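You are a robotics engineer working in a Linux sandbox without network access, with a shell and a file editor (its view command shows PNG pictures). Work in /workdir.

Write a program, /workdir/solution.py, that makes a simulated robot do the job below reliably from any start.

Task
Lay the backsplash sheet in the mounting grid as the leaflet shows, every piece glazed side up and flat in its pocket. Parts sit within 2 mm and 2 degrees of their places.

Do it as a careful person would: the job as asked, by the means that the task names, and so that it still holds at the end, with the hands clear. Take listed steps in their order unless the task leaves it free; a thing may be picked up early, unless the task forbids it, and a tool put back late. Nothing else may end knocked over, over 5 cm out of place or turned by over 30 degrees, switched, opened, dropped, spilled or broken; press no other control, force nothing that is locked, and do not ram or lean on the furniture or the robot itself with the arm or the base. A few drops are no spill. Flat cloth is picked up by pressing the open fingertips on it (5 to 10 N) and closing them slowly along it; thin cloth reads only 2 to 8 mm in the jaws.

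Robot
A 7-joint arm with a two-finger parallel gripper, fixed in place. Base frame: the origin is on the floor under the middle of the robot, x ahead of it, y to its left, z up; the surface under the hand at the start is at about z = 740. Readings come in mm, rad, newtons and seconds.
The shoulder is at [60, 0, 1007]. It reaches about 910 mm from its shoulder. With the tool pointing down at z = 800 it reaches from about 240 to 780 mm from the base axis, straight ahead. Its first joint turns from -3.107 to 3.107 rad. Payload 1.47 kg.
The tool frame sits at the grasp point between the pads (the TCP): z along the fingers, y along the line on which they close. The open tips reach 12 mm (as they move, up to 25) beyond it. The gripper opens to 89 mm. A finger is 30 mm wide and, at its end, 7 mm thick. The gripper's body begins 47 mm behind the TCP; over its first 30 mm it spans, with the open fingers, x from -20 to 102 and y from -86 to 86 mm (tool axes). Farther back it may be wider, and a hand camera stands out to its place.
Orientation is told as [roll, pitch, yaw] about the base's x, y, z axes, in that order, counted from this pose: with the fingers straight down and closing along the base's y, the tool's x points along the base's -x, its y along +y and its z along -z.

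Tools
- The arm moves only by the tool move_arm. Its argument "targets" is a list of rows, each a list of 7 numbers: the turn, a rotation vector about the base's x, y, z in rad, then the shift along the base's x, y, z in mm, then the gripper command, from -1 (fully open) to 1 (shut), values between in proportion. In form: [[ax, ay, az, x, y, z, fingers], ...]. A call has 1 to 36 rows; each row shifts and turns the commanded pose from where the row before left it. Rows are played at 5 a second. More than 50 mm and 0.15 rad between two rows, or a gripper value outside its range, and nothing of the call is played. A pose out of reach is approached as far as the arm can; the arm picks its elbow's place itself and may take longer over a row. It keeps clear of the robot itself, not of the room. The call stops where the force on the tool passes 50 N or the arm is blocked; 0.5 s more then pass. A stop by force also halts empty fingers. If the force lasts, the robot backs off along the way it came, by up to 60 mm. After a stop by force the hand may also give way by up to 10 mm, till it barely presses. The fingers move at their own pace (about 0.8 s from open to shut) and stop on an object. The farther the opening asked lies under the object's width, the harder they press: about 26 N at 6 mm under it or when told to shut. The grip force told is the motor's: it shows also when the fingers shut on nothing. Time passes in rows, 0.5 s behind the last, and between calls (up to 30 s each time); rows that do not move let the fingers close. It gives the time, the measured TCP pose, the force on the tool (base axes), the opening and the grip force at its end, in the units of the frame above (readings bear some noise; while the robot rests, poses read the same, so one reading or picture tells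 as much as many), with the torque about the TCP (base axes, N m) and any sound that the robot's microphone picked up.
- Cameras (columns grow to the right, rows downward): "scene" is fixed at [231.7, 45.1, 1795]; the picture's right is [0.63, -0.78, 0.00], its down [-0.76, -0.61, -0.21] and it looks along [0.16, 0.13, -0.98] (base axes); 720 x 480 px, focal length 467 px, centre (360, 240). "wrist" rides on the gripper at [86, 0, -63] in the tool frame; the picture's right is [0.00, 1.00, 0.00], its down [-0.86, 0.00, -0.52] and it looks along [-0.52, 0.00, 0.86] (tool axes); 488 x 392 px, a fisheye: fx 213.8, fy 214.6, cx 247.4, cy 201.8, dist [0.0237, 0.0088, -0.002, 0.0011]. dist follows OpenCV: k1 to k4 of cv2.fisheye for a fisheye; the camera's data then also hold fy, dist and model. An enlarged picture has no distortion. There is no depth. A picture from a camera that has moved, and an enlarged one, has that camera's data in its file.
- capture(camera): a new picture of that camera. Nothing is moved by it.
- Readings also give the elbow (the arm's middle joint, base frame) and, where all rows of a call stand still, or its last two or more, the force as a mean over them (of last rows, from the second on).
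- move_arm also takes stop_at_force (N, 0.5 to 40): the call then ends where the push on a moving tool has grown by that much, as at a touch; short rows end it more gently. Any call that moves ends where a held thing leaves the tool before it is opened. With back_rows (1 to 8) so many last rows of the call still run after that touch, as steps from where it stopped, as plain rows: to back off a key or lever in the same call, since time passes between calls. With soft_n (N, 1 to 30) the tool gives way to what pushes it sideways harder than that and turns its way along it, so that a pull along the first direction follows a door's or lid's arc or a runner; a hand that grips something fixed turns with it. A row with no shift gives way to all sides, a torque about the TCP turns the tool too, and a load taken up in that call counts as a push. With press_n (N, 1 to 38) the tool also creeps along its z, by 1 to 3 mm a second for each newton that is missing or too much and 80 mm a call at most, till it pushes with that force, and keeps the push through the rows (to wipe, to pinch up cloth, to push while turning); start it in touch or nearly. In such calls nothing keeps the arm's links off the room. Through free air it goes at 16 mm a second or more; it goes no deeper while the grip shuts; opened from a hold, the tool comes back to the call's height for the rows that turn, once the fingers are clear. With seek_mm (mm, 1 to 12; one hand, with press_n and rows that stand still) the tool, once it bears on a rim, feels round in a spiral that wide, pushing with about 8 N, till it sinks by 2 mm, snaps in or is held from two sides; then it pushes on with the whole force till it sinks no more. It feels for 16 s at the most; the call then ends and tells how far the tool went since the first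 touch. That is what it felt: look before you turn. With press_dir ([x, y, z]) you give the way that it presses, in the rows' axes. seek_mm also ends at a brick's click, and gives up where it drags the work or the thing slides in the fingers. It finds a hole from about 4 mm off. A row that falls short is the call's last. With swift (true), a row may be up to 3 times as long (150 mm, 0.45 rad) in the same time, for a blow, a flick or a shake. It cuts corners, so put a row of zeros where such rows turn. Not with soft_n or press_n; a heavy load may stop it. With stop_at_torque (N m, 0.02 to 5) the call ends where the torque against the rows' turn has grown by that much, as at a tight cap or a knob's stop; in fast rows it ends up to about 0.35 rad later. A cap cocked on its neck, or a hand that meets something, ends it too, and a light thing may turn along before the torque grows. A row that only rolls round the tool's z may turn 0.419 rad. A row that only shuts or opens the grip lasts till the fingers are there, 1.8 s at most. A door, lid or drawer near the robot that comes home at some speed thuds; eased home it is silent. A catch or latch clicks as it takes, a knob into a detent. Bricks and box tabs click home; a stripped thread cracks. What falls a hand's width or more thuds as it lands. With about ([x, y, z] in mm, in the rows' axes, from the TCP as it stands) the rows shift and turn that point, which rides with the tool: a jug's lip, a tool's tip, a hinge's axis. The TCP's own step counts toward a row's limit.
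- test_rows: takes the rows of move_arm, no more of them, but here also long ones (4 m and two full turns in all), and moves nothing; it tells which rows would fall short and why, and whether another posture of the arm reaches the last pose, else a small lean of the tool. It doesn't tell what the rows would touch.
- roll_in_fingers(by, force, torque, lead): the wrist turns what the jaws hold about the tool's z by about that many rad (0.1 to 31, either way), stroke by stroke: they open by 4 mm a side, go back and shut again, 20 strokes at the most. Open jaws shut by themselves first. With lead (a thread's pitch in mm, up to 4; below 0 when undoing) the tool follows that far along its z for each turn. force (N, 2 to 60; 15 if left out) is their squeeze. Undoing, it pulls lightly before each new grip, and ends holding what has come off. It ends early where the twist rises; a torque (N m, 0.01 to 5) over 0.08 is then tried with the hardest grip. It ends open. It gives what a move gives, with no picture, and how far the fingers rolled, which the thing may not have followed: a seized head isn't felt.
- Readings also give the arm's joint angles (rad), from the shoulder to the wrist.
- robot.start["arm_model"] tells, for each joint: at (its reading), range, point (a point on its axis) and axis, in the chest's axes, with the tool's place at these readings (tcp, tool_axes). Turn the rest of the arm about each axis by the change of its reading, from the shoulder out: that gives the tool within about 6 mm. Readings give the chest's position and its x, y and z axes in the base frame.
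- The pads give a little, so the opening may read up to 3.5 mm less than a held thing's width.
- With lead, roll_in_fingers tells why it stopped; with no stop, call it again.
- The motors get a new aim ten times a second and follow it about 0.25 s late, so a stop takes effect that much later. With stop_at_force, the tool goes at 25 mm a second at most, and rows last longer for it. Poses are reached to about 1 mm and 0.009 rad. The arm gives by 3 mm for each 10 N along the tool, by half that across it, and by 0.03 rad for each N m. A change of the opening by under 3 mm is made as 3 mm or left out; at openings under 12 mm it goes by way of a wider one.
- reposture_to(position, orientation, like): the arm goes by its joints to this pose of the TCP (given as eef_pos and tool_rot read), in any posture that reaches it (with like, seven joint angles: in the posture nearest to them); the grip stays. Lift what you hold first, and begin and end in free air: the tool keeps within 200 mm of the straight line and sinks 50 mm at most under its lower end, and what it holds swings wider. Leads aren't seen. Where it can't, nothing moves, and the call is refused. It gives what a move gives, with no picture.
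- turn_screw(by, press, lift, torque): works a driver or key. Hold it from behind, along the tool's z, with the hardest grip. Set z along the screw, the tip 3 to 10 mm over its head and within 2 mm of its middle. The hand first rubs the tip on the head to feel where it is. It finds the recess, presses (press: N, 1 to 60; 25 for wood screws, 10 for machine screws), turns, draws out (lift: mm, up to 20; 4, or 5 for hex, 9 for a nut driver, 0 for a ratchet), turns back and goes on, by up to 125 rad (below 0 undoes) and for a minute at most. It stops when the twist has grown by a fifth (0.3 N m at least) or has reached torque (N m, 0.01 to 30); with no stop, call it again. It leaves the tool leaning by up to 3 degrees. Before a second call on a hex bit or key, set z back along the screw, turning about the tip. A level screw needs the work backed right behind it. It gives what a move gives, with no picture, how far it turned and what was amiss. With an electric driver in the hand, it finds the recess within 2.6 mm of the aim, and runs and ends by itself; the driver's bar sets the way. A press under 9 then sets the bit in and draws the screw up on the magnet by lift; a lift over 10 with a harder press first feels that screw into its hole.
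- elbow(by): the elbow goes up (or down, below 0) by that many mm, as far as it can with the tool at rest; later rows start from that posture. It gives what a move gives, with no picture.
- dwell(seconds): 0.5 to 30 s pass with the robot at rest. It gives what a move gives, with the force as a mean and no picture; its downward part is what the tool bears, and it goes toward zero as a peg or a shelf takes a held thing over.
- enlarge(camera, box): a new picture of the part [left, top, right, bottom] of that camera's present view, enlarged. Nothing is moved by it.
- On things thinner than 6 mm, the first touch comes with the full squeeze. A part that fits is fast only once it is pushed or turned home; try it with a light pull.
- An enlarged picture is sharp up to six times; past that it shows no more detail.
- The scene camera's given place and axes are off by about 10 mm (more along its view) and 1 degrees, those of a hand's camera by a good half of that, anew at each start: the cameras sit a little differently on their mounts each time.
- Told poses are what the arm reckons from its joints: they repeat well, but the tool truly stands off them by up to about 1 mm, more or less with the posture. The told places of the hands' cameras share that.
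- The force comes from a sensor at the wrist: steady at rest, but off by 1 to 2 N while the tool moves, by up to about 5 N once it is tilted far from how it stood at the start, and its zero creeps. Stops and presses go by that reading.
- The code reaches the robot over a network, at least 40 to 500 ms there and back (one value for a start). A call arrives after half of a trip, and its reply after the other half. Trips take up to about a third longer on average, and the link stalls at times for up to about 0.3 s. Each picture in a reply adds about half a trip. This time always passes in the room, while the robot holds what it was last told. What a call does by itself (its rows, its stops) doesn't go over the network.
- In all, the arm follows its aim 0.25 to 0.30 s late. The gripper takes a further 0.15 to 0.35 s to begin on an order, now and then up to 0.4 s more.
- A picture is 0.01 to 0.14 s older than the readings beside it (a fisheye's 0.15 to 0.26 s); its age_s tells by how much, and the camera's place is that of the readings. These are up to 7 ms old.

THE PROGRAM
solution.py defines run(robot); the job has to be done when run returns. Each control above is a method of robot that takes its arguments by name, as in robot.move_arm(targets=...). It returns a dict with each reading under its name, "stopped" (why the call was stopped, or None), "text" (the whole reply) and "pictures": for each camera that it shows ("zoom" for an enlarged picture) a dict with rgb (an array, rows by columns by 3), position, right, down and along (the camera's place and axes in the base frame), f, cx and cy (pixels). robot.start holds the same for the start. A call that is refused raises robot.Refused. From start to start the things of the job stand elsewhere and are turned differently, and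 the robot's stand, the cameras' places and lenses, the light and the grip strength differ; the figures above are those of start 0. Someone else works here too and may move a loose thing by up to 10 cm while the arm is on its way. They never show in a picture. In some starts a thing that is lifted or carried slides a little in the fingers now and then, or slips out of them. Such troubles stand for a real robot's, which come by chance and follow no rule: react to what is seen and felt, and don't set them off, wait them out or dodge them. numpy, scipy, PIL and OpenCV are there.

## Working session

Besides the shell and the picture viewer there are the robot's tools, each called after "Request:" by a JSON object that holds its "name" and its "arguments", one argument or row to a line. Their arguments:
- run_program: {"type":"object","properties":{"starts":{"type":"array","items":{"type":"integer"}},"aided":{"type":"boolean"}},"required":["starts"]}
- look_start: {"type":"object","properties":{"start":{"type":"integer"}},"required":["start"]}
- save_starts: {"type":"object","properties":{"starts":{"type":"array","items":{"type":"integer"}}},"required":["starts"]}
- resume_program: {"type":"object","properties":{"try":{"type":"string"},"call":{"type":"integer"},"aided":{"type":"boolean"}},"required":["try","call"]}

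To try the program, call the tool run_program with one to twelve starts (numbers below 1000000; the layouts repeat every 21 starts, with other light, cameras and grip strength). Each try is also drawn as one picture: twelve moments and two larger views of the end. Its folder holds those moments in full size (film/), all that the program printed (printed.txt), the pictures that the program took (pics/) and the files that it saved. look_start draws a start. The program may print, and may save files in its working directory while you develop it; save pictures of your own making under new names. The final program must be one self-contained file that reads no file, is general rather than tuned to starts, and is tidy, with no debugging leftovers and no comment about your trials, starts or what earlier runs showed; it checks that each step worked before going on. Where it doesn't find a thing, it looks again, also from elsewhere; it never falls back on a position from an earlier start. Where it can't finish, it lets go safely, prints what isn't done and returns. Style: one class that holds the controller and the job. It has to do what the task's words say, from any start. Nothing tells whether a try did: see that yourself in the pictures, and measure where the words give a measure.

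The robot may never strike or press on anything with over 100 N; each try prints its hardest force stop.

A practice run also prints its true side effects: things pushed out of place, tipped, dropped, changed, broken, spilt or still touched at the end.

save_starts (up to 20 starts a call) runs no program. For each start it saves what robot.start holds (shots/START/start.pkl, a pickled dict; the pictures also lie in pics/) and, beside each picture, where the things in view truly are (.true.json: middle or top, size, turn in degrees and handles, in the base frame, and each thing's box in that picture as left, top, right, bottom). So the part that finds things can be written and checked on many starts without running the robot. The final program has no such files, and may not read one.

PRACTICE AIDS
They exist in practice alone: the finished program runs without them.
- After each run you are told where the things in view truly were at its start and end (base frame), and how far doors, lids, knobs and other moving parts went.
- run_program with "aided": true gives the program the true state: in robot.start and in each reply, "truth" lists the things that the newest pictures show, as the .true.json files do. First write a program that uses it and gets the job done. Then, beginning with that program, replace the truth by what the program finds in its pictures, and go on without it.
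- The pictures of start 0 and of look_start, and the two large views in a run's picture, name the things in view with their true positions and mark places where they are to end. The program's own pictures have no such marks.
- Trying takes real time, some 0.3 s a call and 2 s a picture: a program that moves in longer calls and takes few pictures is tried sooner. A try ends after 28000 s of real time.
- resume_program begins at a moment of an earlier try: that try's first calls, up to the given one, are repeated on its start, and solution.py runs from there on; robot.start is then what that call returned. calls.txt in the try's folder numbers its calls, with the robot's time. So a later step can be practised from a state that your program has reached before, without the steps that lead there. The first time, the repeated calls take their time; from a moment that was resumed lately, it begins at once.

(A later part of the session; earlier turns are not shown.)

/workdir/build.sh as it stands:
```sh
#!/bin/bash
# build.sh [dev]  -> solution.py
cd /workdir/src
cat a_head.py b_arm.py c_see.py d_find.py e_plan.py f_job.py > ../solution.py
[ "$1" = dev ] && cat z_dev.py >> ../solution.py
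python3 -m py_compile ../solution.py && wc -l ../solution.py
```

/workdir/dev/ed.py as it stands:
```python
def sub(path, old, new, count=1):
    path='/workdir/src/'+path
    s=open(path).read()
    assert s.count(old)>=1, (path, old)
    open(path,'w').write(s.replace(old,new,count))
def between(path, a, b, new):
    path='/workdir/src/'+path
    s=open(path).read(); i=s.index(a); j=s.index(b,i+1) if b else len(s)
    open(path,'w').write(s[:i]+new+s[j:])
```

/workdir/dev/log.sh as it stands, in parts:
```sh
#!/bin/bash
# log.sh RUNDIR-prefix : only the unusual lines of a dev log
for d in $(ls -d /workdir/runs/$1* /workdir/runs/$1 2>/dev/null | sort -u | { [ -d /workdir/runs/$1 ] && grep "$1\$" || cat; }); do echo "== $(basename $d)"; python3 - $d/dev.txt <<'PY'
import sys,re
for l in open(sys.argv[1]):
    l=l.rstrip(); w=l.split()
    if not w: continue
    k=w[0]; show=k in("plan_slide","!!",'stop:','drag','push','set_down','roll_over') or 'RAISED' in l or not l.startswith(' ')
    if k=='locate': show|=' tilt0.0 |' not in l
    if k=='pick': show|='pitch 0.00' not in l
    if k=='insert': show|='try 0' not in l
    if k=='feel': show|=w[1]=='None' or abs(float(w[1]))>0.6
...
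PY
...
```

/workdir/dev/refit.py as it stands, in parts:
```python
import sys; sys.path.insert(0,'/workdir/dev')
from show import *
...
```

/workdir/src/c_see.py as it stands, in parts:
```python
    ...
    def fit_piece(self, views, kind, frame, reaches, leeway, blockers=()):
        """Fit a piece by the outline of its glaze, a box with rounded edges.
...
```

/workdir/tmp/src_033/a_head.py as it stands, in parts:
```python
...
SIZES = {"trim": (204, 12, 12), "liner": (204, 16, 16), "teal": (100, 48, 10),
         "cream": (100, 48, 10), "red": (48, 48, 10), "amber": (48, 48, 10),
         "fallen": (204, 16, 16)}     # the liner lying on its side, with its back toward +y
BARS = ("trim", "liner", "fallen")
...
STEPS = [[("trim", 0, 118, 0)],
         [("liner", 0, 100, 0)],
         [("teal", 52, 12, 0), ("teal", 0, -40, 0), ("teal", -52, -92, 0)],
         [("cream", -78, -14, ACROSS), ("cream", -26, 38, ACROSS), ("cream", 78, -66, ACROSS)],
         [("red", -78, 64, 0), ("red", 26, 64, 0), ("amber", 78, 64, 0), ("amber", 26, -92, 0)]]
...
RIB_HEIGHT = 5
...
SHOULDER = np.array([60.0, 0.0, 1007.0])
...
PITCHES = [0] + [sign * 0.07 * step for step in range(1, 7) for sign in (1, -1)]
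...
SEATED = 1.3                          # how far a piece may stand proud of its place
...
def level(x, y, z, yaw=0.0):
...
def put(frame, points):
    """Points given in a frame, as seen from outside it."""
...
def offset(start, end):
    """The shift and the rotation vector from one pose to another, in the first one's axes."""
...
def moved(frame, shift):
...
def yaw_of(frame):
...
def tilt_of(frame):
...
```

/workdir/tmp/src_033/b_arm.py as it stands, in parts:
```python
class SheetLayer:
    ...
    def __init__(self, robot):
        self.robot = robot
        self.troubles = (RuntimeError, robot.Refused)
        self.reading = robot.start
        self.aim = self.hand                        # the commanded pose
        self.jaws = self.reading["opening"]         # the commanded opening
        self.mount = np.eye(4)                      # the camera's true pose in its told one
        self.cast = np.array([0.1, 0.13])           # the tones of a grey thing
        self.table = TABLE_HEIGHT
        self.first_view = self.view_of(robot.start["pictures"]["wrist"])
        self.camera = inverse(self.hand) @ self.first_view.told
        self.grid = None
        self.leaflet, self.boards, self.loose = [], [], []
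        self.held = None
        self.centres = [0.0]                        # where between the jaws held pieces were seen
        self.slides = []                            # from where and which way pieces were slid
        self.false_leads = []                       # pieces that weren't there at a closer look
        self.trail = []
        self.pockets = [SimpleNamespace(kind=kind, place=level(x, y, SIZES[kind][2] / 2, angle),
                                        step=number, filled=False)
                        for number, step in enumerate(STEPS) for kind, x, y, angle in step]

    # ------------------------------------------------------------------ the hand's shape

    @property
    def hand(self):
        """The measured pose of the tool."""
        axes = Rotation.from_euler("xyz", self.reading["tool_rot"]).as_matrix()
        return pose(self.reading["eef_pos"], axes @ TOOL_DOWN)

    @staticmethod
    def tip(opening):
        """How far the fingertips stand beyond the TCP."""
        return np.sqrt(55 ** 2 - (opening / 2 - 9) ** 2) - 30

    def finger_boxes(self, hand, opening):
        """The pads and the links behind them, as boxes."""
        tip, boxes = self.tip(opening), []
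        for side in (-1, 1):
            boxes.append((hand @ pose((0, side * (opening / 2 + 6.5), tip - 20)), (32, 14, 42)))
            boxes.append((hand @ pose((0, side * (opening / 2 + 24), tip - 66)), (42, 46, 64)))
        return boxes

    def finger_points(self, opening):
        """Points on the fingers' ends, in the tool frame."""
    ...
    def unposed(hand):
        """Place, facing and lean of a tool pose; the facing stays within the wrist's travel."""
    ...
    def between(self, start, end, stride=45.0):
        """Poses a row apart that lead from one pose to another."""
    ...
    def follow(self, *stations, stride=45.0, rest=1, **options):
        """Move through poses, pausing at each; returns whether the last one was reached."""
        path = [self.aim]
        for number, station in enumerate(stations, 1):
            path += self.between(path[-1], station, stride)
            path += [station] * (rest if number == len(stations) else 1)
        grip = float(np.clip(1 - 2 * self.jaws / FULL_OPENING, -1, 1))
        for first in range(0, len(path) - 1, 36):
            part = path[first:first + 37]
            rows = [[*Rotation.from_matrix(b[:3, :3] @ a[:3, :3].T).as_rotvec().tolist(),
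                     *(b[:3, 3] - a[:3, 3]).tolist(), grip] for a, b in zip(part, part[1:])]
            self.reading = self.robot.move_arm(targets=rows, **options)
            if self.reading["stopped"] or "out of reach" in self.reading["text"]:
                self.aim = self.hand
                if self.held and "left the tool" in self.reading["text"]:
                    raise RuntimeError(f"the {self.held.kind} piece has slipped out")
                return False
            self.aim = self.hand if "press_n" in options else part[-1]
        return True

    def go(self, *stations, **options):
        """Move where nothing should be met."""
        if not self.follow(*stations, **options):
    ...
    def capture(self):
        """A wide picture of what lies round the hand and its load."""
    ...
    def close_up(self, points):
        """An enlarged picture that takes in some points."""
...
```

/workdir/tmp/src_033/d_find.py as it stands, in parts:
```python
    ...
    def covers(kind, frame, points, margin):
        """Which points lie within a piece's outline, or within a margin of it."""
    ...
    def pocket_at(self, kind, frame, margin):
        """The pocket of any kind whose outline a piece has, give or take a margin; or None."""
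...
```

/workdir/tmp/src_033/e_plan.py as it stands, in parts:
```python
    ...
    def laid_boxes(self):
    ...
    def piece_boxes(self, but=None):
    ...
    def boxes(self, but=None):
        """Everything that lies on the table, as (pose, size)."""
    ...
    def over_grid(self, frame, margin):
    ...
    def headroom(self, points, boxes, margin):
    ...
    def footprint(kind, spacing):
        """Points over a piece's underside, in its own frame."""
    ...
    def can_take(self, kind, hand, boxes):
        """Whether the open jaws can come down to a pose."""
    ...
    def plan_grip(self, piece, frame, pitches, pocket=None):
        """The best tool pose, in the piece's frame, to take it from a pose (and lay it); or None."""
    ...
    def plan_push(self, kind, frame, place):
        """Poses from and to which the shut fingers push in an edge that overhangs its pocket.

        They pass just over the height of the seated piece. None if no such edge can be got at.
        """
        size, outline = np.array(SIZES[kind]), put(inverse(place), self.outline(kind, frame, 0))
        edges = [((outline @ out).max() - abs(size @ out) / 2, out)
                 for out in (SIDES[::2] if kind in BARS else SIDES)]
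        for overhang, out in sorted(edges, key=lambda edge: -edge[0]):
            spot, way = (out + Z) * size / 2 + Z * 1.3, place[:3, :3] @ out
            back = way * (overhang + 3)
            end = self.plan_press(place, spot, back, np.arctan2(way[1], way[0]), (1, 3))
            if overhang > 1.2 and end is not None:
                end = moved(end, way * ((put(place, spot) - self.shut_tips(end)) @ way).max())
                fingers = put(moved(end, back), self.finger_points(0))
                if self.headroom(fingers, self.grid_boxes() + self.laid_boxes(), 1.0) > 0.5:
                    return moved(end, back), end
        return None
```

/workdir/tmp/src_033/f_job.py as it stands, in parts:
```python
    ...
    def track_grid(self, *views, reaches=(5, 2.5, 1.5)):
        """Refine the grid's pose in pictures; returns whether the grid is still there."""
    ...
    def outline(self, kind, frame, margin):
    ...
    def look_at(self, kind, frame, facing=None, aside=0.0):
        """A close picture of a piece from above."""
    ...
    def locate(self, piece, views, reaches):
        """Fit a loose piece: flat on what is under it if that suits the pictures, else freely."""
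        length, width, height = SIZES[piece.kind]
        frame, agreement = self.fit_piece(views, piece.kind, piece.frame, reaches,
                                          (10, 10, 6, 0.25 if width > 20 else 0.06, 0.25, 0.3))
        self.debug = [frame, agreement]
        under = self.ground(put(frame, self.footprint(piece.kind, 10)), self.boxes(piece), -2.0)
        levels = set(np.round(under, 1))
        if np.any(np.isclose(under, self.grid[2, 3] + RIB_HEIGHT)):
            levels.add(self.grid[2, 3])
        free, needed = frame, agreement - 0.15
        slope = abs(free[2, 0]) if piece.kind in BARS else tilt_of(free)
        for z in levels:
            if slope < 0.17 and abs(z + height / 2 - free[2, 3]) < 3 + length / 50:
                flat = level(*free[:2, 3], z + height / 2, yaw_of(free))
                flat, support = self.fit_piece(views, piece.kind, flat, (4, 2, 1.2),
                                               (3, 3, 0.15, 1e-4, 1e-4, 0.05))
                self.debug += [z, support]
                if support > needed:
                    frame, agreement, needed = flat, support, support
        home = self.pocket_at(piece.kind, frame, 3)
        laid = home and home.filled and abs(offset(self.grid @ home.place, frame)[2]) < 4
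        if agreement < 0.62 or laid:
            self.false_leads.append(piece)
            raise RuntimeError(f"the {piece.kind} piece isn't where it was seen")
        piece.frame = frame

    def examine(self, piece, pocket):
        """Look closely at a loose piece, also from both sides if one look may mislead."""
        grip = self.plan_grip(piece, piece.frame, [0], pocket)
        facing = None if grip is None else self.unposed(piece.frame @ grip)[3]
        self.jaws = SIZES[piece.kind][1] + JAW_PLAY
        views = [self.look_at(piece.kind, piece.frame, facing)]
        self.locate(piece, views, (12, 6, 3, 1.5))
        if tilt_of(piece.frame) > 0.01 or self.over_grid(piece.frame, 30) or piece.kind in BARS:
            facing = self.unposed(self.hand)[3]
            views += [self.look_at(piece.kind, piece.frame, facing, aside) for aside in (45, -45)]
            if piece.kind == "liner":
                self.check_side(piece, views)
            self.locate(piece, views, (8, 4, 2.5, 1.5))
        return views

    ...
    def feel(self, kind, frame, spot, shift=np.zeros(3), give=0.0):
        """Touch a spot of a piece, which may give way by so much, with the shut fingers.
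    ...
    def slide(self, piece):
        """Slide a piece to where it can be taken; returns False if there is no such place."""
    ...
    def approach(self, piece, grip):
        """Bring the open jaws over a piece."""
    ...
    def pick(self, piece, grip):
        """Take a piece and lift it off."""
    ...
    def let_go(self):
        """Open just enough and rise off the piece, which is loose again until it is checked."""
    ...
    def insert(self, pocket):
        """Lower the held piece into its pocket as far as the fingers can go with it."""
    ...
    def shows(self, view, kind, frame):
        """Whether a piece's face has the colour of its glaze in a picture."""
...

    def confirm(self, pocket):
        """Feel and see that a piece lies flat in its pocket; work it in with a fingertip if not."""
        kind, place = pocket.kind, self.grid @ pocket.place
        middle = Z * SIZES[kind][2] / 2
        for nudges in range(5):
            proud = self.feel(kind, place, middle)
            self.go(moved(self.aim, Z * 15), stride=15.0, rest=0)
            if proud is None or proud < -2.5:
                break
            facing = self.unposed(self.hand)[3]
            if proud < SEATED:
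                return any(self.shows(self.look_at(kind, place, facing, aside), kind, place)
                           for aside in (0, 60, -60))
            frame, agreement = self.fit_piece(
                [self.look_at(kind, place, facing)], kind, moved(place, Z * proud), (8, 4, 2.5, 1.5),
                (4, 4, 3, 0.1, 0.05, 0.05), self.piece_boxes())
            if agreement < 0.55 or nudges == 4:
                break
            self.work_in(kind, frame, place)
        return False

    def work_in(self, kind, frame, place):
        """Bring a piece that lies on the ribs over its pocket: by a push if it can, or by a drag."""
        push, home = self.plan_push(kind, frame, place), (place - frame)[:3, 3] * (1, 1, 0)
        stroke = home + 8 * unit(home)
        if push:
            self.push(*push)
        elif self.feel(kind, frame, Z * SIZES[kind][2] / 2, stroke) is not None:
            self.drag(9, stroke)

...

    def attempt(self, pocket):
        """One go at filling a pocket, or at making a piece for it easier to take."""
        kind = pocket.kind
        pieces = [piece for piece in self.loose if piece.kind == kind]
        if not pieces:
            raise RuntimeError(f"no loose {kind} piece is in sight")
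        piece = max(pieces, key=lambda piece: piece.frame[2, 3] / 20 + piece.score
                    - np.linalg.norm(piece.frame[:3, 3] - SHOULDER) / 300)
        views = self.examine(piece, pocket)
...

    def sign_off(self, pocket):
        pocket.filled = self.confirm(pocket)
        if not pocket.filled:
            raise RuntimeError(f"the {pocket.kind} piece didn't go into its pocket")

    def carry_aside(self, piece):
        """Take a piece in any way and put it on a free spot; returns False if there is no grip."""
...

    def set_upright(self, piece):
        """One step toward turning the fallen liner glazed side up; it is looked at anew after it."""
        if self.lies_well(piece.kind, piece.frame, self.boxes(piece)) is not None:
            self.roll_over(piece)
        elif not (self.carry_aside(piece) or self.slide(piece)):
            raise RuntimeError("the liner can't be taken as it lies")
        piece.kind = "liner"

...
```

```bash
cd /workdir; cat > tmp/e.py <<'EOF'
import sys; sys.path.insert(0,'/workdir/dev')
from ed import *
between('f_job.py','        free, needed = frame, agreement - 0.15','    def examine(','''        free, needed = frame, agreement - 0.15
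        slope = abs(free[2, 0]) if piece.kind in BARS else tilt_of(free)
        for z in levels:
            close = slope < 0.17 and abs(z + height / 2 - free[2, 3]) < 3 + length / 50
            if close or agreement < 0.85:
                flat = level(*free[:2, 3], z + height / 2, yaw_of(free))
                flat, support = self.fit_piece(views, piece.kind, flat, (4, 2, 1.2),
                                               (3, 3, 0.15, 1e-4, 1e-4, 0.05))
                self.debug += [z, support]
                if support > (needed if close else max(needed, agreement + 0.1)):
                    frame, agreement, needed = flat, support, support
        sunk = -self.headroom(put(frame, self.footprint(piece.kind, 10)), self.laid_boxes(), -3.0)
        if agreement < 0.62 or sunk > 6 and self.over_grid(frame, 0):
            self.false_leads.append(piece)
            raise RuntimeError(f"the {piece.kind} piece isn't where it was seen")
        piece.frame = frame

''')
sub('e_plan.py','''        They pass just over the height of the seated piece. None if no such edge can be got at.
''','''        They go a little too far, just over the height of the seated piece. Returns None if no such
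        edge can be got at.
''')
sub('e_plan.py','return moved(end, back), end','return moved(end, back), moved(end, -2.5 * way)')
between('f_job.py','    def confirm(self, pocket):','    def work_in(','''    def confirm(self, pocket):
        """Feel and see that a piece lies flat in its pocket; work it in with a fingertip if not."""
        kind = pocket.kind
        for nudges in range(5):
            place = self.grid @ pocket.place
            proud = self.feel(kind, place, Z * SIZES[kind][2] / 2)
            self.go(moved(self.aim, Z * 15), stride=15.0, rest=0)
            pocket.blocked = proud is not None and proud > SEATED
            if proud is None or proud < -2.5:
                break
            facing = self.unposed(self.hand)[3]
            if not pocket.blocked:
                return any(self.shows(self.look_at(kind, place, facing, aside), kind, place)
                           for aside in (0, 60, -60))
            view = self.look_at(kind, place, facing)
            frame, agreement = self.fit_piece([view], kind, moved(place, Z * proud), (8, 4, 2.5, 1.5),
                                              (4, 4, 3, 0.1, 0.05, 0.05), self.piece_boxes())
            if (agreement < 0.55 or nudges == 4 or proud > RIB_HEIGHT + 3
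                    or not self.track_grid(self.capture())):
                break
            self.work_in(kind, frame, self.grid @ pocket.place)
        return False

''')
between('f_job.py','    def attempt(self, pocket):','    def sign_off(','''    def choose(self, pocket):
        """The piece to go on with: whatever lies over the pocket, else the handiest of its kind."""
        place = self.grid @ pocket.place
        pieces = [piece for piece in self.loose if self.covers(
            pocket.kind, place, put(piece.frame, self.footprint(piece.kind, 8)), 0).any()]
        if pocket.blocked and not pieces:
            pieces = [SimpleNamespace(kind=pocket.kind, frame=moved(place, Z * 3), score=0)]
        pocket.blocked = False
        pieces = pieces or [piece for piece in self.loose if piece.kind == pocket.kind]
        if not pieces:
            raise RuntimeError(f"no loose {pocket.kind} piece is in sight")
        return max(pieces, key=lambda piece: piece.frame[2, 3] / 20 + piece.score
                   - np.linalg.norm(piece.frame[:3, 3] - SHOULDER) / 300)

    def attempt(self, pocket):
        """One go at filling a pocket, at clearing it, or at making a piece easier to take."""
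        kind, piece = pocket.kind, self.choose(pocket)
        views = self.examine(piece, pocket)
        if piece.kind == "fallen":
            return self.set_upright(piece)
        if piece.kind != kind:
            return self.relocate(piece, self.carry_aside, self.slide)
        self.visits.append(piece.frame[:3, 3])
        visits = np.sum(np.linalg.norm(self.visits - piece.frame[:3, 3], axis=1) < 8)
        usable = PITCHES if kind in BARS else PITCHES[:3]
        grip = self.plan_grip(piece, piece.frame, usable, pocket) if visits % 3 else None
        home = self.pocket_at(kind, piece.frame, 10)
        if home and home.kind == kind and not home.filled:
            proud = offset(self.grid @ home.place, piece.frame)[2]
            if proud < (RIB_HEIGHT + 2 if grip is None else SEATED):
                self.loose = [other for other in self.loose if other is not piece]
                return self.sign_off(home)
        if grip is not None:
            self.approach(piece, grip)
            views.append(self.close_up(self.outline(kind, piece.frame, 10)))
            self.locate(piece, views, (4, 2.5, 1.5))
            if not self.can_take(kind, piece.frame @ grip, self.boxes(piece)):
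                grip = self.plan_grip(piece, piece.frame, usable, pocket)
        if grip is None:
            return self.relocate(piece, self.slide, self.carry_aside)
        self.pick(piece, grip)
        if not self.insert(pocket):
            return self.set_down()
        self.let_go()
        return self.sign_off(pocket)

''')
sub('f_job.py','''    def set_upright(self''','''    @staticmethod
    def relocate(piece, *means):
        """Bring a piece elsewhere by the first means that suits it."""
        if not any(way(piece) for way in means):
            raise RuntimeError(f"the {piece.kind} piece can't be taken as it lies")

    def set_upright(self''')
sub('f_job.py','''        elif not (self.carry_aside(piece) or self.slide(piece)):
            raise RuntimeError("the liner can't be taken as it lies")
''','''        else:
            self.relocate(piece, self.carry_aside, self.slide)
''')
sub('f_job.py','''                break
        return True

    def set_down''','''                break
        pocket.blocked = met and bottom + miss[2] > max(RIB_HEIGHT, bottom + lowest) + 2.5
        if pocket.blocked:
            raise RuntimeError(f"something lies in the pocket for the {pocket.kind} piece")
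        return True

    def set_down''')
sub('b_arm.py','step=number, filled=False)\n                        for number, step in enumerate(STEPS) for kind, x, y, angle in step]','filled=False, blocked=False)\n                        for step in STEPS for kind, x, y, angle in step]')
sub('b_arm.py',"        self.false_leads","        self.visits = []                            # where pieces lay when they were tackled\n        self.false_leads")
EOF
python3 tmp/e.py; grep -n '\.step' src/*.py; cat dev/exp.py; grep -n -E "^ *(1[0-9][0-9]|2[0-2][0-9]) " runs/033_start17/calls.txt | head -5; head -5 runs/033_start17/calls.txt
```

```text
"""exp.py RUN 'filled indices expr' SNIPPET : solution.py = dev build + saved state of RUN + snippet (uses j)"""
import sys,pickle,os,subprocess,numpy as np
d=pickle.load(open(f'/workdir/runs/{sys.argv[1]}/log.pkl','rb'))
f=[f for e in d['log'] for f in e['fits']][-1]
subprocess.run(['/workdir/build.sh','dev'])
st=dict(mount=f['mount'].tolist(),cast=f['cast'].tolist(),grid=d['grid'].tolist(),table=float(d['table']),
        leaflet=[(a.tolist(),list(map(float,b))) for a,b in d['leaflet']],boards=[(a.tolist(),list(map(float,b))) for a,b in d['boards']])
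body=''.join('        '+l for l in open(sys.argv[3]))
open('/workdir/solution.py','a').write(f'''
def run(robot):
    S={st!r}
    if "wrist" not in robot.start.get("pictures", {{}}) or "dist" not in robot.start["pictures"]["wrist"]:
        robot.start["pictures"] = robot.capture(camera="wrist")["pictures"]
    j = Dev(robot)
    j.mount, j.cast, j.grid, j.table = np.array(S['mount']), np.array(S['cast']), np.array(S['grid']), S['table']
    j.leaflet = [(np.array(a), np.array(b)) for a, b in S['leaflet']]; j.boards = [(np.array(a), tuple(b)) for a, b in S['boards']]
    for i in {sys.argv[2]}: j.pockets[i].filled = True
    try:
{body}
    except Exception: print(_tb.format_exc())
    _pk.dump(dict(log=_LOG, grid=j.grid, table=j.table, leaflet=j.leaflet, boards=j.boards), open('log.pkl', 'wb'))
    open('dev.txt', 'w').write('\\n'.join(_OUT) + '\\n')
''')
100:100 158.6 s move_arm
101:101 159.7 s move_arm
102:102 161.1 s move_arm
103:103 161.9 s move_arm
104:104 164.0 s move_arm
1 2.7 s reposture_to
2 2.9 s capture
3 5.9 s reposture_to
4 6.0 s capture
5 9.1 s move_arm
```

```bash
cd /workdir; python3 - <<'EOF'
import sys; sys.path.insert(0,'/workdir/dev')
from ed import *
sub('f_job.py','sunk > 6 and self.over_grid(frame, 0):','sunk > 6:')
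EOF
./build.sh dev
```

```text
1715 ../solution.py
```

Request:
{"name": "run_program", "arguments": {
  "starts": [17,8,38,22,29,40]
}}

```text
start 17: the program ran to its end; ended at 537 s after 369 calls; force stops 0; side effects: none; picture: runs/034_start17/film.png
truly, at the start (base frame, mm): tile mounting grid middle [383.0, 400.0, 748.0], turned -45.0 degrees; herringbone tile middle [158.0, 425.0, 757.0], turned 42.0 degrees; herringbone tile middle [131.0, 529.0, 757.0], turned -61.0 degrees; herringbone tile middle [11.0, 591.0, 757.0], turned 86.0 degrees; herringbone tile middle [263.0, 575.0, 757.0], turned 44.0 degrees; herringbone tile middle [463.0, 223.0, 757.0], turned 48.0 degrees; herringbone tile middle [523.0, 170.0, 757.0], turned 48.0 degrees; accent tile middle [133.0, 684.0, 757.0], turned -130.0 degrees; accent tile middle [559.0, 268.0, 757.0], turned -73.0 degrees; accent tile middle [626.0, 330.0, 753.0], turned -143.0 degrees; accent tile middle [200.0, 727.0, 757.0], turned 9.0 degrees; pencil liner middle [603.0, 166.0, 760.0], turned 48.0 degrees; brass edge trim middle [638.0, 136.0, 758.0], turned 48.0 degrees; tile board middle [160.0, 586.0, 746.0], turned -46.0 degrees
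truly, at the end (base frame, mm): tile mounting grid middle [383.0, 400.0, 748.0], turned -45.0 degrees; herringbone tile middle [429.0, 372.0, 757.0], turned -45.0 degrees; herringbone tile middle [392.0, 446.0, 757.0], turned -135.0 degrees; herringbone tile middle [282.0, 372.0, 757.0], turned 135.0 degrees; herringbone tile middle [392.0, 298.0, 757.0], turned 45.0 degrees; herringbone tile middle [354.0, 372.0, 757.0], turned 135.0 degrees; herringbone tile middle [318.0, 445.0, 757.0], turned 45.0 degrees; accent tile middle [484.0, 390.0, 757.0], turned -135.0 degrees; accent tile middle [374.0, 501.0, 757.0], turned -45.0 degrees; accent tile middle [447.0, 427.0, 757.0], turned -136.0 degrees; accent tile middle [336.0, 317.0, 757.0], turned -45.0 degrees; pencil liner middle [454.0, 471.0, 760.0], turned 135.0 degrees; brass edge trim middle [467.0, 483.0, 758.0], turned 135.0 degrees; trim board middle [560.0, 204.0, 746.0], turned -42.0 degrees
truly, parts that move: kettle switch turns from 0 (shut) to 14 (open) degrees: 0 at the start, 0 to 0 on the way, 0 at the end
The sheet is laid.

start 8: the program ran to its end; ended at 625 s after 406 calls; force stops 0; side effects: none; picture: runs/034_start8/film.png
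truly, at the start (base frame, mm): tile mounting grid middle [454.0, 330.0, 748.0], turned -45.0 degrees; herringbone tile middle [261.0, 359.0, 757.0], turned -136.0 degrees; herringbone tile middle [208.0, 465.0, 757.0], turned 45.0 degrees; herringbone tile middle [271.0, 691.0, 754.0], turned -21.0 degrees; herringbone tile middle [396.0, 559.0, 755.0], turned -1.0 degrees; herringbone tile middle [541.0, 155.0, 757.0], turned 45.0 degrees; herringbone tile middle [597.0, 99.0, 757.0], turned 45.0 degrees; accent tile middle [182.0, 531.0, 757.0], turned 35.0 degrees; accent tile middle [651.0, 296.0, 757.0], turned -64.0 degrees; accent tile middle [681.0, 182.0, 757.0], turned 45.0 degrees; accent tile middle [212.0, 611.0, 757.0], turned 40.0 degrees; pencil liner middle [677.0, 89.0, 760.0], turned 45.0 degrees; brass edge trim middle [710.0, 57.0, 758.0], turned 45.0 degrees; tile board middle [254.0, 512.0, 746.0], turned -45.0 degrees
truly, at the end (base frame, mm): tile mounting grid middle [454.0, 330.0, 748.0], turned -45.0 degrees; herringbone tile middle [500.0, 301.0, 757.0], turned 135.0 degrees; herringbone tile middle [389.0, 375.0, 757.0], turned 45.0 degrees; herringbone tile middle [352.0, 302.0, 757.0], turned -45.0 degrees; herringbone tile middle [462.0, 228.0, 757.0], turned 45.0 degrees; herringbone tile middle [426.0, 301.0, 757.0], turned -45.0 degrees; herringbone tile middle [462.0, 375.0, 757.0], turned 45.0 degrees; accent tile middle [407.0, 246.0, 757.0], turned 45.0 degrees; accent tile middle [517.0, 356.0, 757.0], turned -45.0 degrees; accent tile middle [444.0, 430.0, 757.0], turned 45.0 degrees; accent tile middle [554.0, 320.0, 757.0], turned 46.0 degrees; pencil liner middle [525.0, 400.0, 760.0], turned -45.0 degrees; brass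 edge trim middle [537.0, 413.0, 758.0], turned -45.0 degrees; trim board middle [636.0, 130.0, 746.0], turned -45.0 degrees; tile board middle [254.0, 512.0, 746.0], turned -45.0 degrees; backsplash leaflet middle [633.0, 599.0, 873.0], turned -41.0 degrees
Looking again: the cream piece has slipped out
The sheet is laid.

start 38: the program ran to its end; ended at 608 s after 433 calls; force stops 0; side effects: none; picture: runs/034_start38/film.png
truly, at the start (base frame, mm): tile mounting grid middle [383.0, 400.0, 748.0], turned -45.0 degrees; herringbone tile middle [157.0, 425.0, 757.0], turned 42.0 degrees; herringbone tile middle [131.0, 529.0, 757.0], turned -60.0 degrees; herringbone tile middle [11.0, 591.0, 757.0], turned 86.0 degrees; herringbone tile middle [263.0, 575.0, 757.0], turned 44.0 degrees; herringbone tile middle [463.0, 224.0, 757.0], turned 49.0 degrees; herringbone tile middle [523.0, 171.0, 757.0], turned 49.0 degrees; accent tile middle [133.0, 684.0, 757.0], turned -130.0 degrees; accent tile middle [559.0, 268.0, 757.0], turned -73.0 degrees; accent tile middle [626.0, 330.0, 753.0], turned -143.0 degrees; accent tile middle [199.0, 727.0, 757.0], turned 9.0 degrees; pencil liner middle [603.0, 166.0, 760.0], turned 49.0 degrees; brass edge trim middle [638.0, 136.0, 758.0], turned 49.0 degrees; tile board middle [159.0, 586.0, 746.0], turned -46.0 degrees; trim board middle [560.0, 205.0, 746.0], turned -41.0 degrees
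truly, at the end (base frame, mm): tile mounting grid middle [383.0, 400.0, 748.0], turned -45.0 degrees; herringbone tile middle [428.0, 372.0, 757.0], turned -45.0 degrees; herringbone tile middle [391.0, 446.0, 757.0], turned -135.0 degrees; herringbone tile middle [281.0, 372.0, 757.0], turned 135.0 degrees; herringbone tile middle [391.0, 299.0, 757.0], turned 45.0 degrees; herringbone tile middle [355.0, 372.0, 757.0], turned 135.0 degrees; herringbone tile middle [318.0, 446.0, 757.0], turned 45.0 degrees; accent tile middle [483.0, 391.0, 757.0], turned -134.0 degrees; accent tile middle [373.0, 500.0, 757.0], turned -45.0 degrees; accent tile middle [447.0, 427.0, 757.0], turned -135.0 degrees; accent tile middle [336.0, 317.0, 757.0], turned -45.0 degrees; pencil liner middle [454.0, 471.0, 760.0], turned 135.0 degrees; brass edge trim middle [467.0, 484.0, 758.0], turned 135.0 degrees; trim board middle [560.0, 205.0, 746.0], turned -41.0 degrees
truly, parts that move: kettle switch turns from 0 (shut) to 14 (open) degrees: 0 at the start, 0 to 0 on the way, 0 at the end
Looking again: the cream piece isn't where it was seen
Looking again: the red piece isn't where it was seen
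Looking again: the red piece isn't where it was seen
Looking again: the amber piece has slipped out
The sheet is laid.

start 22: the program ran to its end; ended at 570 s after 399 calls; force stops 0; side effects: none; picture: runs/034_start22/film.png
truly, at the start (base frame, mm): tile mounting grid middle [424.0, 409.0, 748.0], turned -42.0 degrees; herringbone tile middle [222.0, 529.0, 757.0], turned 48.0 degrees; herringbone tile middle [163.0, 583.0, 757.0], turned 48.0 degrees; herringbone tile middle [46.0, 634.0, 757.0], turned -46.0 degrees; herringbone tile middle [344.0, 679.0, 757.0], turned 61.0 degrees; herringbone tile middle [509.0, 232.0, 757.0], turned 42.0 degrees; herringbone tile middle [563.0, 172.0, 757.0], turned 42.0 degrees; accent tile middle [283.0, 749.0, 753.0], turned -20.0 degrees; accent tile middle [637.0, 350.0, 757.0], turned -101.0 degrees; accent tile middle [662.0, 267.0, 757.0], turned -133.0 degrees; accent tile middle [201.0, 707.0, 757.0], turned 17.0 degrees; pencil liner middle [642.0, 159.0, 760.0], turned 42.0 degrees; brass edge trim middle [641.0, 98.0, 758.0], turned -134.0 degrees; trim board middle [603.0, 202.0, 746.0], turned -48.0 degrees
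truly, at the end (base frame, mm): tile mounting grid middle [424.0, 409.0, 748.0], turned -42.0 degrees; herringbone tile middle [397.0, 379.0, 757.0], turned -42.0 degrees; herringbone tile middle [356.0, 451.0, 757.0], turned 48.0 degrees; herringbone tile middle [323.0, 375.0, 757.0], turned -42.0 degrees; herringbone tile middle [438.0, 309.0, 757.0], turned 48.0 degrees; herringbone tile middle [471.0, 383.0, 757.0], turned -41.0 degrees; herringbone tile middle [429.0, 455.0, 757.0], turned 49.0 degrees; accent tile middle [382.0, 323.0, 757.0], turned -41.0 degrees; accent tile middle [485.0, 440.0, 757.0], turned -42.0 degrees; accent tile middle [408.0, 509.0, 757.0], turned -131.0 degrees; accent tile middle [524.0, 406.0, 757.0], turned -42.0 degrees; pencil liner middle [490.0, 485.0, 760.0], turned 139.0 degrees; brass edge trim middle [502.0, 498.0, 758.0], turned 138.0 degrees; trim board middle [603.0, 202.0, 746.0], turned -48.0 degrees; tile board middle [207.0, 632.0, 746.0], turned -42.0 degrees; backsplash leaflet middle [648.0, 670.0, 873.0], turned -41.0 degrees
truly, parts that move: kettle switch turns from 0 (shut) to 14 (open) degrees: 0 at the start, 0 to 0 on the way, 0 at the end
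Looking again: the cream piece has slipped out
The sheet is laid.

start 29: the program ran to its end; ended at 754 s after 482 calls; force stops 0; side effects: none; picture: runs/034_start29/film.png
truly, at the start (base frame, mm): tile mounting grid middle [454.0, 330.0, 748.0], turned -45.0 degrees; herringbone tile middle [261.0, 359.0, 757.0], turned -136.0 degrees; herringbone tile middle [208.0, 465.0, 757.0], turned 45.0 degrees; herringbone tile middle [271.0, 691.0, 754.0], turned -21.0 degrees; herringbone tile middle [396.0, 559.0, 755.0], turned -1.0 degrees; herringbone tile middle [541.0, 155.0, 757.0], turned 45.0 degrees; herringbone tile middle [597.0, 99.0, 757.0], turned 45.0 degrees; accent tile middle [182.0, 531.0, 757.0], turned 35.0 degrees; accent tile middle [651.0, 296.0, 757.0], turned -64.0 degrees; accent tile middle [681.0, 182.0, 757.0], turned 45.0 degrees; accent tile middle [212.0, 611.0, 757.0], turned 40.0 degrees; pencil liner middle [677.0, 89.0, 760.0], turned 45.0 degrees; brass edge trim middle [710.0, 57.0, 758.0], turned 45.0 degrees; tile board middle [254.0, 512.0, 746.0], turned -45.0 degrees
truly, at the end (base frame, mm): tile mounting grid middle [454.0, 330.0, 748.0], turned -45.0 degrees; herringbone tile middle [499.0, 302.0, 757.0], turned 135.0 degrees; herringbone tile middle [388.0, 375.0, 757.0], turned 45.0 degrees; herringbone tile middle [352.0, 301.0, 757.0], turned -45.0 degrees; herringbone tile middle [462.0, 228.0, 757.0], turned 45.0 degrees; herringbone tile middle [426.0, 302.0, 757.0], turned -45.0 degrees; herringbone tile middle [462.0, 375.0, 757.0], turned 45.0 degrees; accent tile middle [554.0, 320.0, 757.0], turned 44.0 degrees; accent tile middle [517.0, 357.0, 757.0], turned -45.0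 degrees; accent tile middle [444.0, 430.0, 757.0], turned 45.0 degrees; accent tile middle [407.0, 246.0, 757.0], turned 45.0 degrees; pencil liner middle [524.0, 400.0, 760.0], turned -45.0 degrees; brass edge trim middle [538.0, 413.0, 758.0], turned -45.0 degrees; tile board middle [254.0, 512.0, 746.0], turned -45.0 degrees; trim board middle [636.0, 130.0, 746.0], turned -45.0 degrees; backsplash leaflet middle [634.0, 599.0, 873.0], turned -41.0 degrees
Looking again: the teal piece wasn't felt
Looking again: the teal piece can't be taken as it lies
Looking again: the teal piece can't be taken as it lies
Looking again: the teal piece can't be taken as it lies
Looking again: the teal piece can't be taken as it lies
Looking again: the teal piece isn't where it was seen
Looking again: the cream piece isn't where it was seen
Looking again: the amber piece has slipped out
The sheet is laid.

start 40: the program ran to its end; ended at 517 s after 369 calls; force stops 0; side effects: none; picture: runs/034_start40/film.png
truly, at the start (base frame, mm): tile mounting grid middle [350.0, 339.0, 748.0], turned -46.0 degrees; herringbone tile middle [151.0, 444.0, 757.0], turned 42.0 degrees; herringbone tile middle [3.0, 503.0, 754.0], turned -56.0 degrees; herringbone tile middle [45.0, 613.0, 757.0], turned 54.0 degrees; herringbone tile middle [249.0, 532.0, 757.0], turned 42.0 degrees; herringbone tile middle [436.0, 174.0, 757.0], turned 42.0 degrees; herringbone tile middle [489.0, 114.0, 757.0], turned 42.0 degrees; accent tile middle [197.0, 593.0, 757.0], turned 42.0 degrees; accent tile middle [550.0, 265.0, 757.0], turned -170.0 degrees; accent tile middle [577.0, 193.0, 757.0], turned 42.0 degrees; accent tile middle [154.0, 725.0, 756.0], turned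 -169.0 degrees; pencil liner middle [569.0, 101.0, 760.0], turned 42.0 degrees; brass edge trim middle [599.0, 67.0, 758.0], turned 42.0 degrees; trim board middle [530.0, 144.0, 746.0], turned -48.0 degrees
truly, at the end (base frame, mm): tile mounting grid middle [350.0, 339.0, 748.0], turned -46.0 degrees; herringbone tile middle [321.0, 312.0, 757.0], turned 134.0 degrees; herringbone tile middle [356.0, 237.0, 757.0], turned -136.0 degrees; herringbone tile middle [247.0, 313.0, 757.0], turned 134.0 degrees; herringbone tile middle [360.0, 384.0, 757.0], turned 44.0 degrees; herringbone tile middle [394.0, 309.0, 757.0], turned -46.0 degrees; herringbone tile middle [286.0, 385.0, 757.0], turned 44.0 degrees; accent tile middle [450.0, 327.0, 757.0], turned 44.0 degrees; accent tile middle [414.0, 364.0, 757.0], turned -136.0 degrees; accent tile middle [343.0, 440.0, 757.0], turned 44.0 degrees; accent tile middle [301.0, 257.0, 757.0], turned 134.0 degrees; pencil liner middle [422.0, 408.0, 760.0], turned 134.0 degrees; brass edge trim middle [435.0, 421.0, 758.0], turned 133.0 degrees; trim board middle [530.0, 144.0, 746.0], turned -48.0 degrees; backsplash leaflet middle [586.0, 544.0, 873.0], turned -37.0 degrees
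The sheet is laid.
```

```bash
cd /workdir; dev/log.sh 034 | sed 's/| free.*\(#[0-9]*\)/\1/' | cut -c1-150
```

```text
== 034_start17
   locate red [627.21 328.8  753.77] yaw36.9 tilt19.7 #79
   locate red [627.14 328.73 753.95] yaw37.0 tilt18.5 #81
   locate red [627.13 328.72 753.79] yaw37.1 tilt18.0 #82
   pick [-11.2   0.   20.7] pitch 4.01 open 47.90 26.70 [ 9.46  1.05 22.6 ] #83
   locate amber [201.13 726.58 757.11] yaw9.2 tilt21.1 #95
   locate amber [201.01 726.42 757.2 ] yaw9.1 tilt21.9 #97
   plan_slide [-15.   -11.55   5.  ] [175.78 695.39 757.44] yaw9.1 tilt0.0 #97
   feel -6.59 #97
   drag [-25.23 -31.04   0.  ] #97
!! The sheet is laid.
== 034_start22
   insert RAISED the cream piece has slipped out [464.7 376.2 802.5] #60
!! Looking again: the cream piece has slipped out
   locate cream [486.66 332.33 766.75] yaw45.5 tilt5.5 #64
   locate cream [486.6  332.19 767.13] yaw45.4 tilt5.9 #66
   locate cream [486.53 332.31 767.2 ] yaw45.4 tilt5.6 #67
   locate cream [344.21 679.7  757.54] yaw60.8 tilt12.6 #73
   locate cream [344.13 679.45 757.14] yaw60.9 tilt12.3 #75
   plan_slide [-41.     2.06   5.  ] [331.24 650.16 756.84] yaw60.9 tilt0.0 #75
   feel -8.89 #75
   drag [-12.89 -29.29  -0.  ] #75
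   locate amber [283.34 749.12 755.47] yaw159.3 tilt14.9 #104
   locate amber [283.4  749.09 754.94] yaw159.2 tilt15.5 #106
   plan_slide [ 4.19 15.    5.  ] [251.2  675.85 756.84] yaw159.2 tilt0.0 #106
   feel -1.53 #106
   drag [-32.2  -73.24   0.  ] #106
!! The sheet is laid.
== 034_start29
   locate teal [271.3  691.23 753.63] yaw158.5 tilt22.6 #43
   locate teal [271.31 691.4  753.46] yaw158.5 tilt22.7 #45
   plan_slide [ 2.06 15.    5.  ] [252.62 676.34 756.64] yaw158.1 tilt0.0 #45
   feel None #45
!! Looking again: the teal piece wasn't felt
   plan_slide None #49
!! Looking again: the teal piece can't be taken as it lies
   plan_slide None #53
!! Looking again: the teal piece can't be taken as it lies
   plan_slide None #57
!! Looking again: the teal piece can't be taken as it lies
   plan_slide None #61
!! Looking again: the teal piece can't be taken as it lies
   plan_slide [-6.64  6.    5.  ] [378.9  631.15 744.64] yaw153.0 tilt0.0 #65
   drag [ 25.72 -67.25  -0.  ] #65
   locate RAISED the teal piece isn't where it was seen [378.9  631.15 744.64] yaw153.0 tilt0.0 0.00 739.60 0.00 #66
!! Looking again: the teal piece isn't where it was seen
   plan_slide [-5.31  6.    5.  ] [375.7  633.37 744.64] yaw159.4 tilt0.0 #70
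   drag [ 14.29 -37.36  -0.  ] #70
   locate cream [396.13 558.14 755.45] yaw179.1 tilt11.4 #92
   locate cream [395.85 558.23 755.44] yaw179.1 tilt10.5 #94
   locate RAISED the cream piece isn't where it was seen [395.91 558.28 755.39] yaw179.0 tilt11.3 0.50 739.60 0.00 751.60 0.46 #95
!! Looking again: the cream piece isn't where it was seen
   locate cream [395.89 557.79 755.19] yaw179.0 tilt11.5 #99
   locate cream [395.71 558.11 755.27] yaw179.2 tilt10.4 #101
   locate cream [395.78 558.55 755.25] yaw179.0 tilt11.5 #102
   locate red [650.99 296.58 756.26] yaw22.8 tilt24.1 #115
   locate red [651.09 296.26 757.52] yaw22.4 tilt25.0 #117
   plan_slide [-15.    -1.68   5.  ] [636.17 302.03 756.64] yaw24.0 tilt0.0 #117
   feel -6.56 #117
   drag [-14.92   5.78  -0.  ] #117
   locate red [641.48 305.57 755.88] yaw23.2 tilt22.0 #118
   locate red [641.86 305.77 755.71] yaw23.4 tilt21.5 #120
   plan_slide [-15.    -5.51   5.  ] [631.75 293.37 756.64] yaw23.4 tilt0.0 #120
   feel -4.68 #120
   drag [-10.11 -12.4    0.  ] #120
   insert RAISED the amber piece has slipped out [333.5 489.3 796.6] #137
!! Looking again: the amber piece has slipped out
!! The sheet is laid.
== 034_start38
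   feel -0.80 #18
   feel -0.90 #27
   feel 2.00 #41
   push [-5.27 -5.43 -0.  ] [ 1.88  1.79 20.1 ] #43
   locate RAISED the cream piece isn't where it was seen [130.53 527.6  757.51] yaw120.4 tilt0.4 0.00 752.30 0.00 #60
!! Looking again: the cream piece isn't where it was seen
   locate RAISED the red piece isn't where it was seen [558.27 269.78 757.26] yaw17.7 tilt1.4 0.57 752.30 0.50 #79
!! Looking again: the red piece isn't where it was seen
   locate RAISED the red piece isn't where it was seen [558.11 270.15 757.01] yaw107.7 tilt1.9 0.50 752.30 0.50 #84
!! Looking again: the red piece isn't where it was seen
   plan_slide [-6.   -3.24  5.  ] [569.53 258.77 757.34] yaw107.6 tilt0.0 #88
   drag [ 11.5  -11.13   0.  ] #88
   locate red [625.51 331.54 753.27] yaw37.9 tilt20.1 #89
   locate red [625.56 331.56 754.2 ] yaw38.2 tilt20.1 #91
   plan_slide [-15.    -6.78   5.  ] [648.64 338.14 745.34] yaw37.8 tilt0.0 #91
   feel -2.28 #91
   drag [23.08  6.59 -0.  ] #91
   feel -0.70 #97
   locate amber [198.44 727.4  755.42] yaw10.1 tilt20.9 #113
   locate amber [197.95 727.06 757.36] yaw10.1 tilt21.2 #115
   plan_slide [-15.   -14.09   5.  ] [173.29 695.57 757.34] yaw10.1 tilt0.0 #115
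   feel -7.79 #115
   drag [-24.66 -31.49  -0.  ] #115
   pick RAISED the amber piece has slipped out [173.9 694.4 785.5] #118
!! Looking again: the amber piece has slipped out
!! The sheet is laid.
== 034_start40
   locate cream [  3.41 502.94 754.  ] yaw124.0 tilt16.8 #65
   locate cream [  3.27 502.84 753.98] yaw124.0 tilt16.5 #67
   locate cream [  3.16 502.78 753.96] yaw124.0 tilt16.7 #68
   locate amber [154.47 725.2  757.41] yaw101.1 tilt27.2 #95
   locate amber [154.3  725.34 757.08] yaw101.1 tilt27.1 #97
   plan_slide [-15.     2.53   5.  ] [139.1  697.18 756.74] yaw101.1 tilt0.0 #97
   feel -5.94 #97
   drag [-15.2  -28.16  -0.  ] #97
!! The sheet is laid.
== 034_start8
   locate liner [677.56  89.23 759.96] yaw44.7 tilt1.9 #23
   locate teal [271.62 690.73 753.82] yaw158.2 tilt23.5 #44
   locate teal [271.54 690.77 753.83] yaw158.4 tilt23.0 #46
   plan_slide [ 1.34 15.    5.  ] [256.32 672.21 757.04] yaw157.9 tilt0.0 #46
   feel -2.32 #46
   drag [-15.22 -18.56   0.  ] #46
   insert RAISED the cream piece has slipped out [416.3 404.6 804. ] #56
!! Looking again: the cream piece has slipped out
   locate cream [395.51 557.4  755.54] yaw178.8 tilt11.3 #76
   locate cream [395.45 557.42 755.69] yaw178.9 tilt10.3 #78
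   locate cream [395.41 557.56 755.55] yaw178.8 tilt10.7 #79
   locate red [650.93 295.15 756.61] yaw22.7 tilt23.6 #92
   locate red [651.17 294.9  756.36] yaw23.0 tilt23.8 #94
   plan_slide [-15.    -0.97   5.  ] [636.27 300.73 757.04] yaw25.0 tilt0.0 #94
   feel -4.65 #94
   drag [-14.9    5.83   0.  ] #94
   locate red [641.39 303.99 757.  ] yaw21.4 tilt22.7 #95
   locate red [641.48 304.03 756.73] yaw21.9 tilt22.4 #97
   plan_slide [-15.    -5.18   5.  ] [628.98 294.04 757.04] yaw24.9 tilt0.0 #97
   feel -5.47 #97
   drag [-12.5   -9.99   0.  ] #97
!! The sheet is laid.
```

```bash
cd /workdir; grep -E "#(59|60|78|79|83|84|88)$" runs/034_start38/dev.txt | cut -c1-200; python3 dev/show.py 034_start38 3 520 59 60 78 79 84 88 && cp tmp/m.png tmp/m1.png; grep -E "#(4[5-9]|5[0-9]|6[0-9]|7[0-3])$" runs/034_start29/dev.txt | cut -c1-180;  python3 dev/show.py 034_start29 3 520 45 46r 49 65 66 95 && echo ok
```

```text
   locate cream [130.53 527.6  757.36] yaw120.4 tilt0.0 | free [130.51 527.62 757.54] yaw120.4 tilt0.2 1.00 752.30 1.00 #59
   locate RAISED the cream piece isn't where it was seen [130.53 527.6  757.51] yaw120.4 tilt0.4 0.00 752.30 0.00 #60
   locate red [558.24 269.91 757.22] yaw17.6 tilt0.0 | free [558.25 269.9  756.8 ] yaw17.6 tilt0.3 1.00 752.30 1.00 #78
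   locate RAISED the red piece isn't where it was seen [558.27 269.78 757.26] yaw17.7 tilt1.4 0.57 752.30 0.50 #79
   locate red [558.12 270.2  757.19] yaw107.6 tilt0.0 | free [558.12 270.2  756.54] yaw107.6 tilt0.0 1.00 752.30 1.00 #83
   locate RAISED the red piece isn't where it was seen [558.11 270.15 757.01] yaw107.7 tilt1.9 0.50 752.30 0.50 #84
   locate red [558.04 269.9  757.21] yaw107.6 tilt0.0 | free [558.04 269.9  756.75] yaw107.6 tilt0.1 1.00 752.30 1.00 #88
   plan_slide [-6.   -3.24  5.  ] [569.53 258.77 757.34] yaw107.6 tilt0.0 #88
   feel -0.17 #88
   drag [ 11.5  -11.13   0.  ] #88
   locate teal [271.31 691.4  753.46] yaw158.5 tilt22.7 | free [271.31 691.4  753.46] yaw158.5 tilt22.7 1.00 #45
   plan_slide [ 2.06 15.    5.  ] [252.62 676.34 756.64] yaw158.1 tilt0.0 #45
   feel None #45
   track_grid [-0.58  0.46  0.    0.    0.    0.09] 1.00 #48
   find_pieces trim* teal 0.88 0.38 0.37 0.33 cream 0.89 0.88 0.87 red 0.96 0.77 amber 0.94 0.93 #48
   locate teal [354.19 697.3  744.78] yaw153.0 tilt0.0 | free [354.17 697.22 745.93] yaw153.0 tilt0.4 1.00 739.60 1.00 #49
   plan_slide None #49
   track_grid [ 0.54  0.16  0.    0.   -0.   -0.05] 1.00 #52
   find_pieces trim* teal 0.83 0.46 0.41 0.36 cream 0.98 0.97 0.78 red 0.90 0.56 amber 0.93 0.93 #52
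   locate teal [354.1  697.27 744.79] yaw153.0 tilt0.0 | free [354.06 697.23 745.66] yaw153.0 tilt0.4 1.00 739.60 1.00 #53
   plan_slide None #53
   track_grid [-0.08 -0.22  0.   -0.   -0.    0.07] 1.00 #56
   find_pieces trim* teal 0.91 0.41 0.34 0.31 cream 0.93 0.92 0.87 0.06 red 0.93 0.80 amber 0.91 0.85 #56
   locate teal [353.89 697.26 744.74] yaw153.0 tilt0.0 | free [353.86 697.24 745.23] yaw153.0 tilt0.2 1.00 739.60 1.00 #57
   plan_slide None #57
   track_grid [ 0.07 -0.38  0.    0.   -0.   -0.02] 0.99 #60
   find_pieces trim* teal 0.88 0.40 0.38 0.37 cream 0.96 0.92 0.88 red 0.93 0.65 amber 0.94 0.92 #60
   locate teal [353.67 697.63 744.75] yaw153.1 tilt0.0 | free [353.67 697.6  745.29] yaw153.1 tilt0.5 1.00 739.60 1.00 #61
   plan_slide None #61
   track_grid [-0.14  0.1   0.    0.    0.   -0.02] 1.00 #64
   find_pieces trim* teal 0.85 0.42 0.36 0.32 cream 0.97 0.96 0.81 red 0.90 0.69 0.11 0.11 amber 0.92 0.91 #64
   locate teal [353.18 698.39 744.71] yaw153.0 tilt0.0 | free [353.13 698.39 745.09] yaw153.0 tilt0.2 1.00 739.60 1.00 #65
   plan_slide [-6.64  6.    5.  ] [378.9  631.15 744.64] yaw153.0 tilt0.0 #65
   feel -0.40 #65
   drag [ 25.72 -67.25  -0.  ] #65
   locate RAISED the teal piece isn't where it was seen [378.9  631.15 744.64] yaw153.0 tilt0.0 0.00 739.60 0.00 #66
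   track_grid [ 0.35  0.31  0.    0.   -0.   -0.  ] 1.00 #69
   find_pieces trim* teal 0.86 0.46 0.36 0.30 cream 0.98 0.96 0.86 red 0.91 0.55 0.11 0.11 amber 0.94 0.92 #69
   locate teal [361.41 670.73 744.79] yaw159.4 tilt0.0 | free [361.45 670.64 745.76] yaw159.5 tilt0.5 1.00 739.60 1.00 #70
   plan_slide [-5.31  6.    5.  ] [375.7  633.37 744.64] yaw159.4 tilt0.0 #70
   feel 0.13 #70
   drag [ 14.29 -37.36  -0.  ] #70
   locate teal [360.23 653.3  744.64] yaw173.3 tilt0.0 | free [361.05 650.87 743.12] yaw170.1 tilt13.4 0.41 739.60 0.97 #71
   locate teal [360.41 654.52 744.7 ] yaw173.0 tilt0.0 | free [360.34 654.41 744.87] yaw172.8 tilt0.6 0.73 739.60 0.69 #72
   check_hold [0.59 0.03 0.01] 0.83 in hand [ 1.53  1.16 19.57] #73
   pick [ 0.    0.   19.92] pitch 0.00 open 48.00 25.90 [ 1.53  1.16 19.57] #73
ok
```

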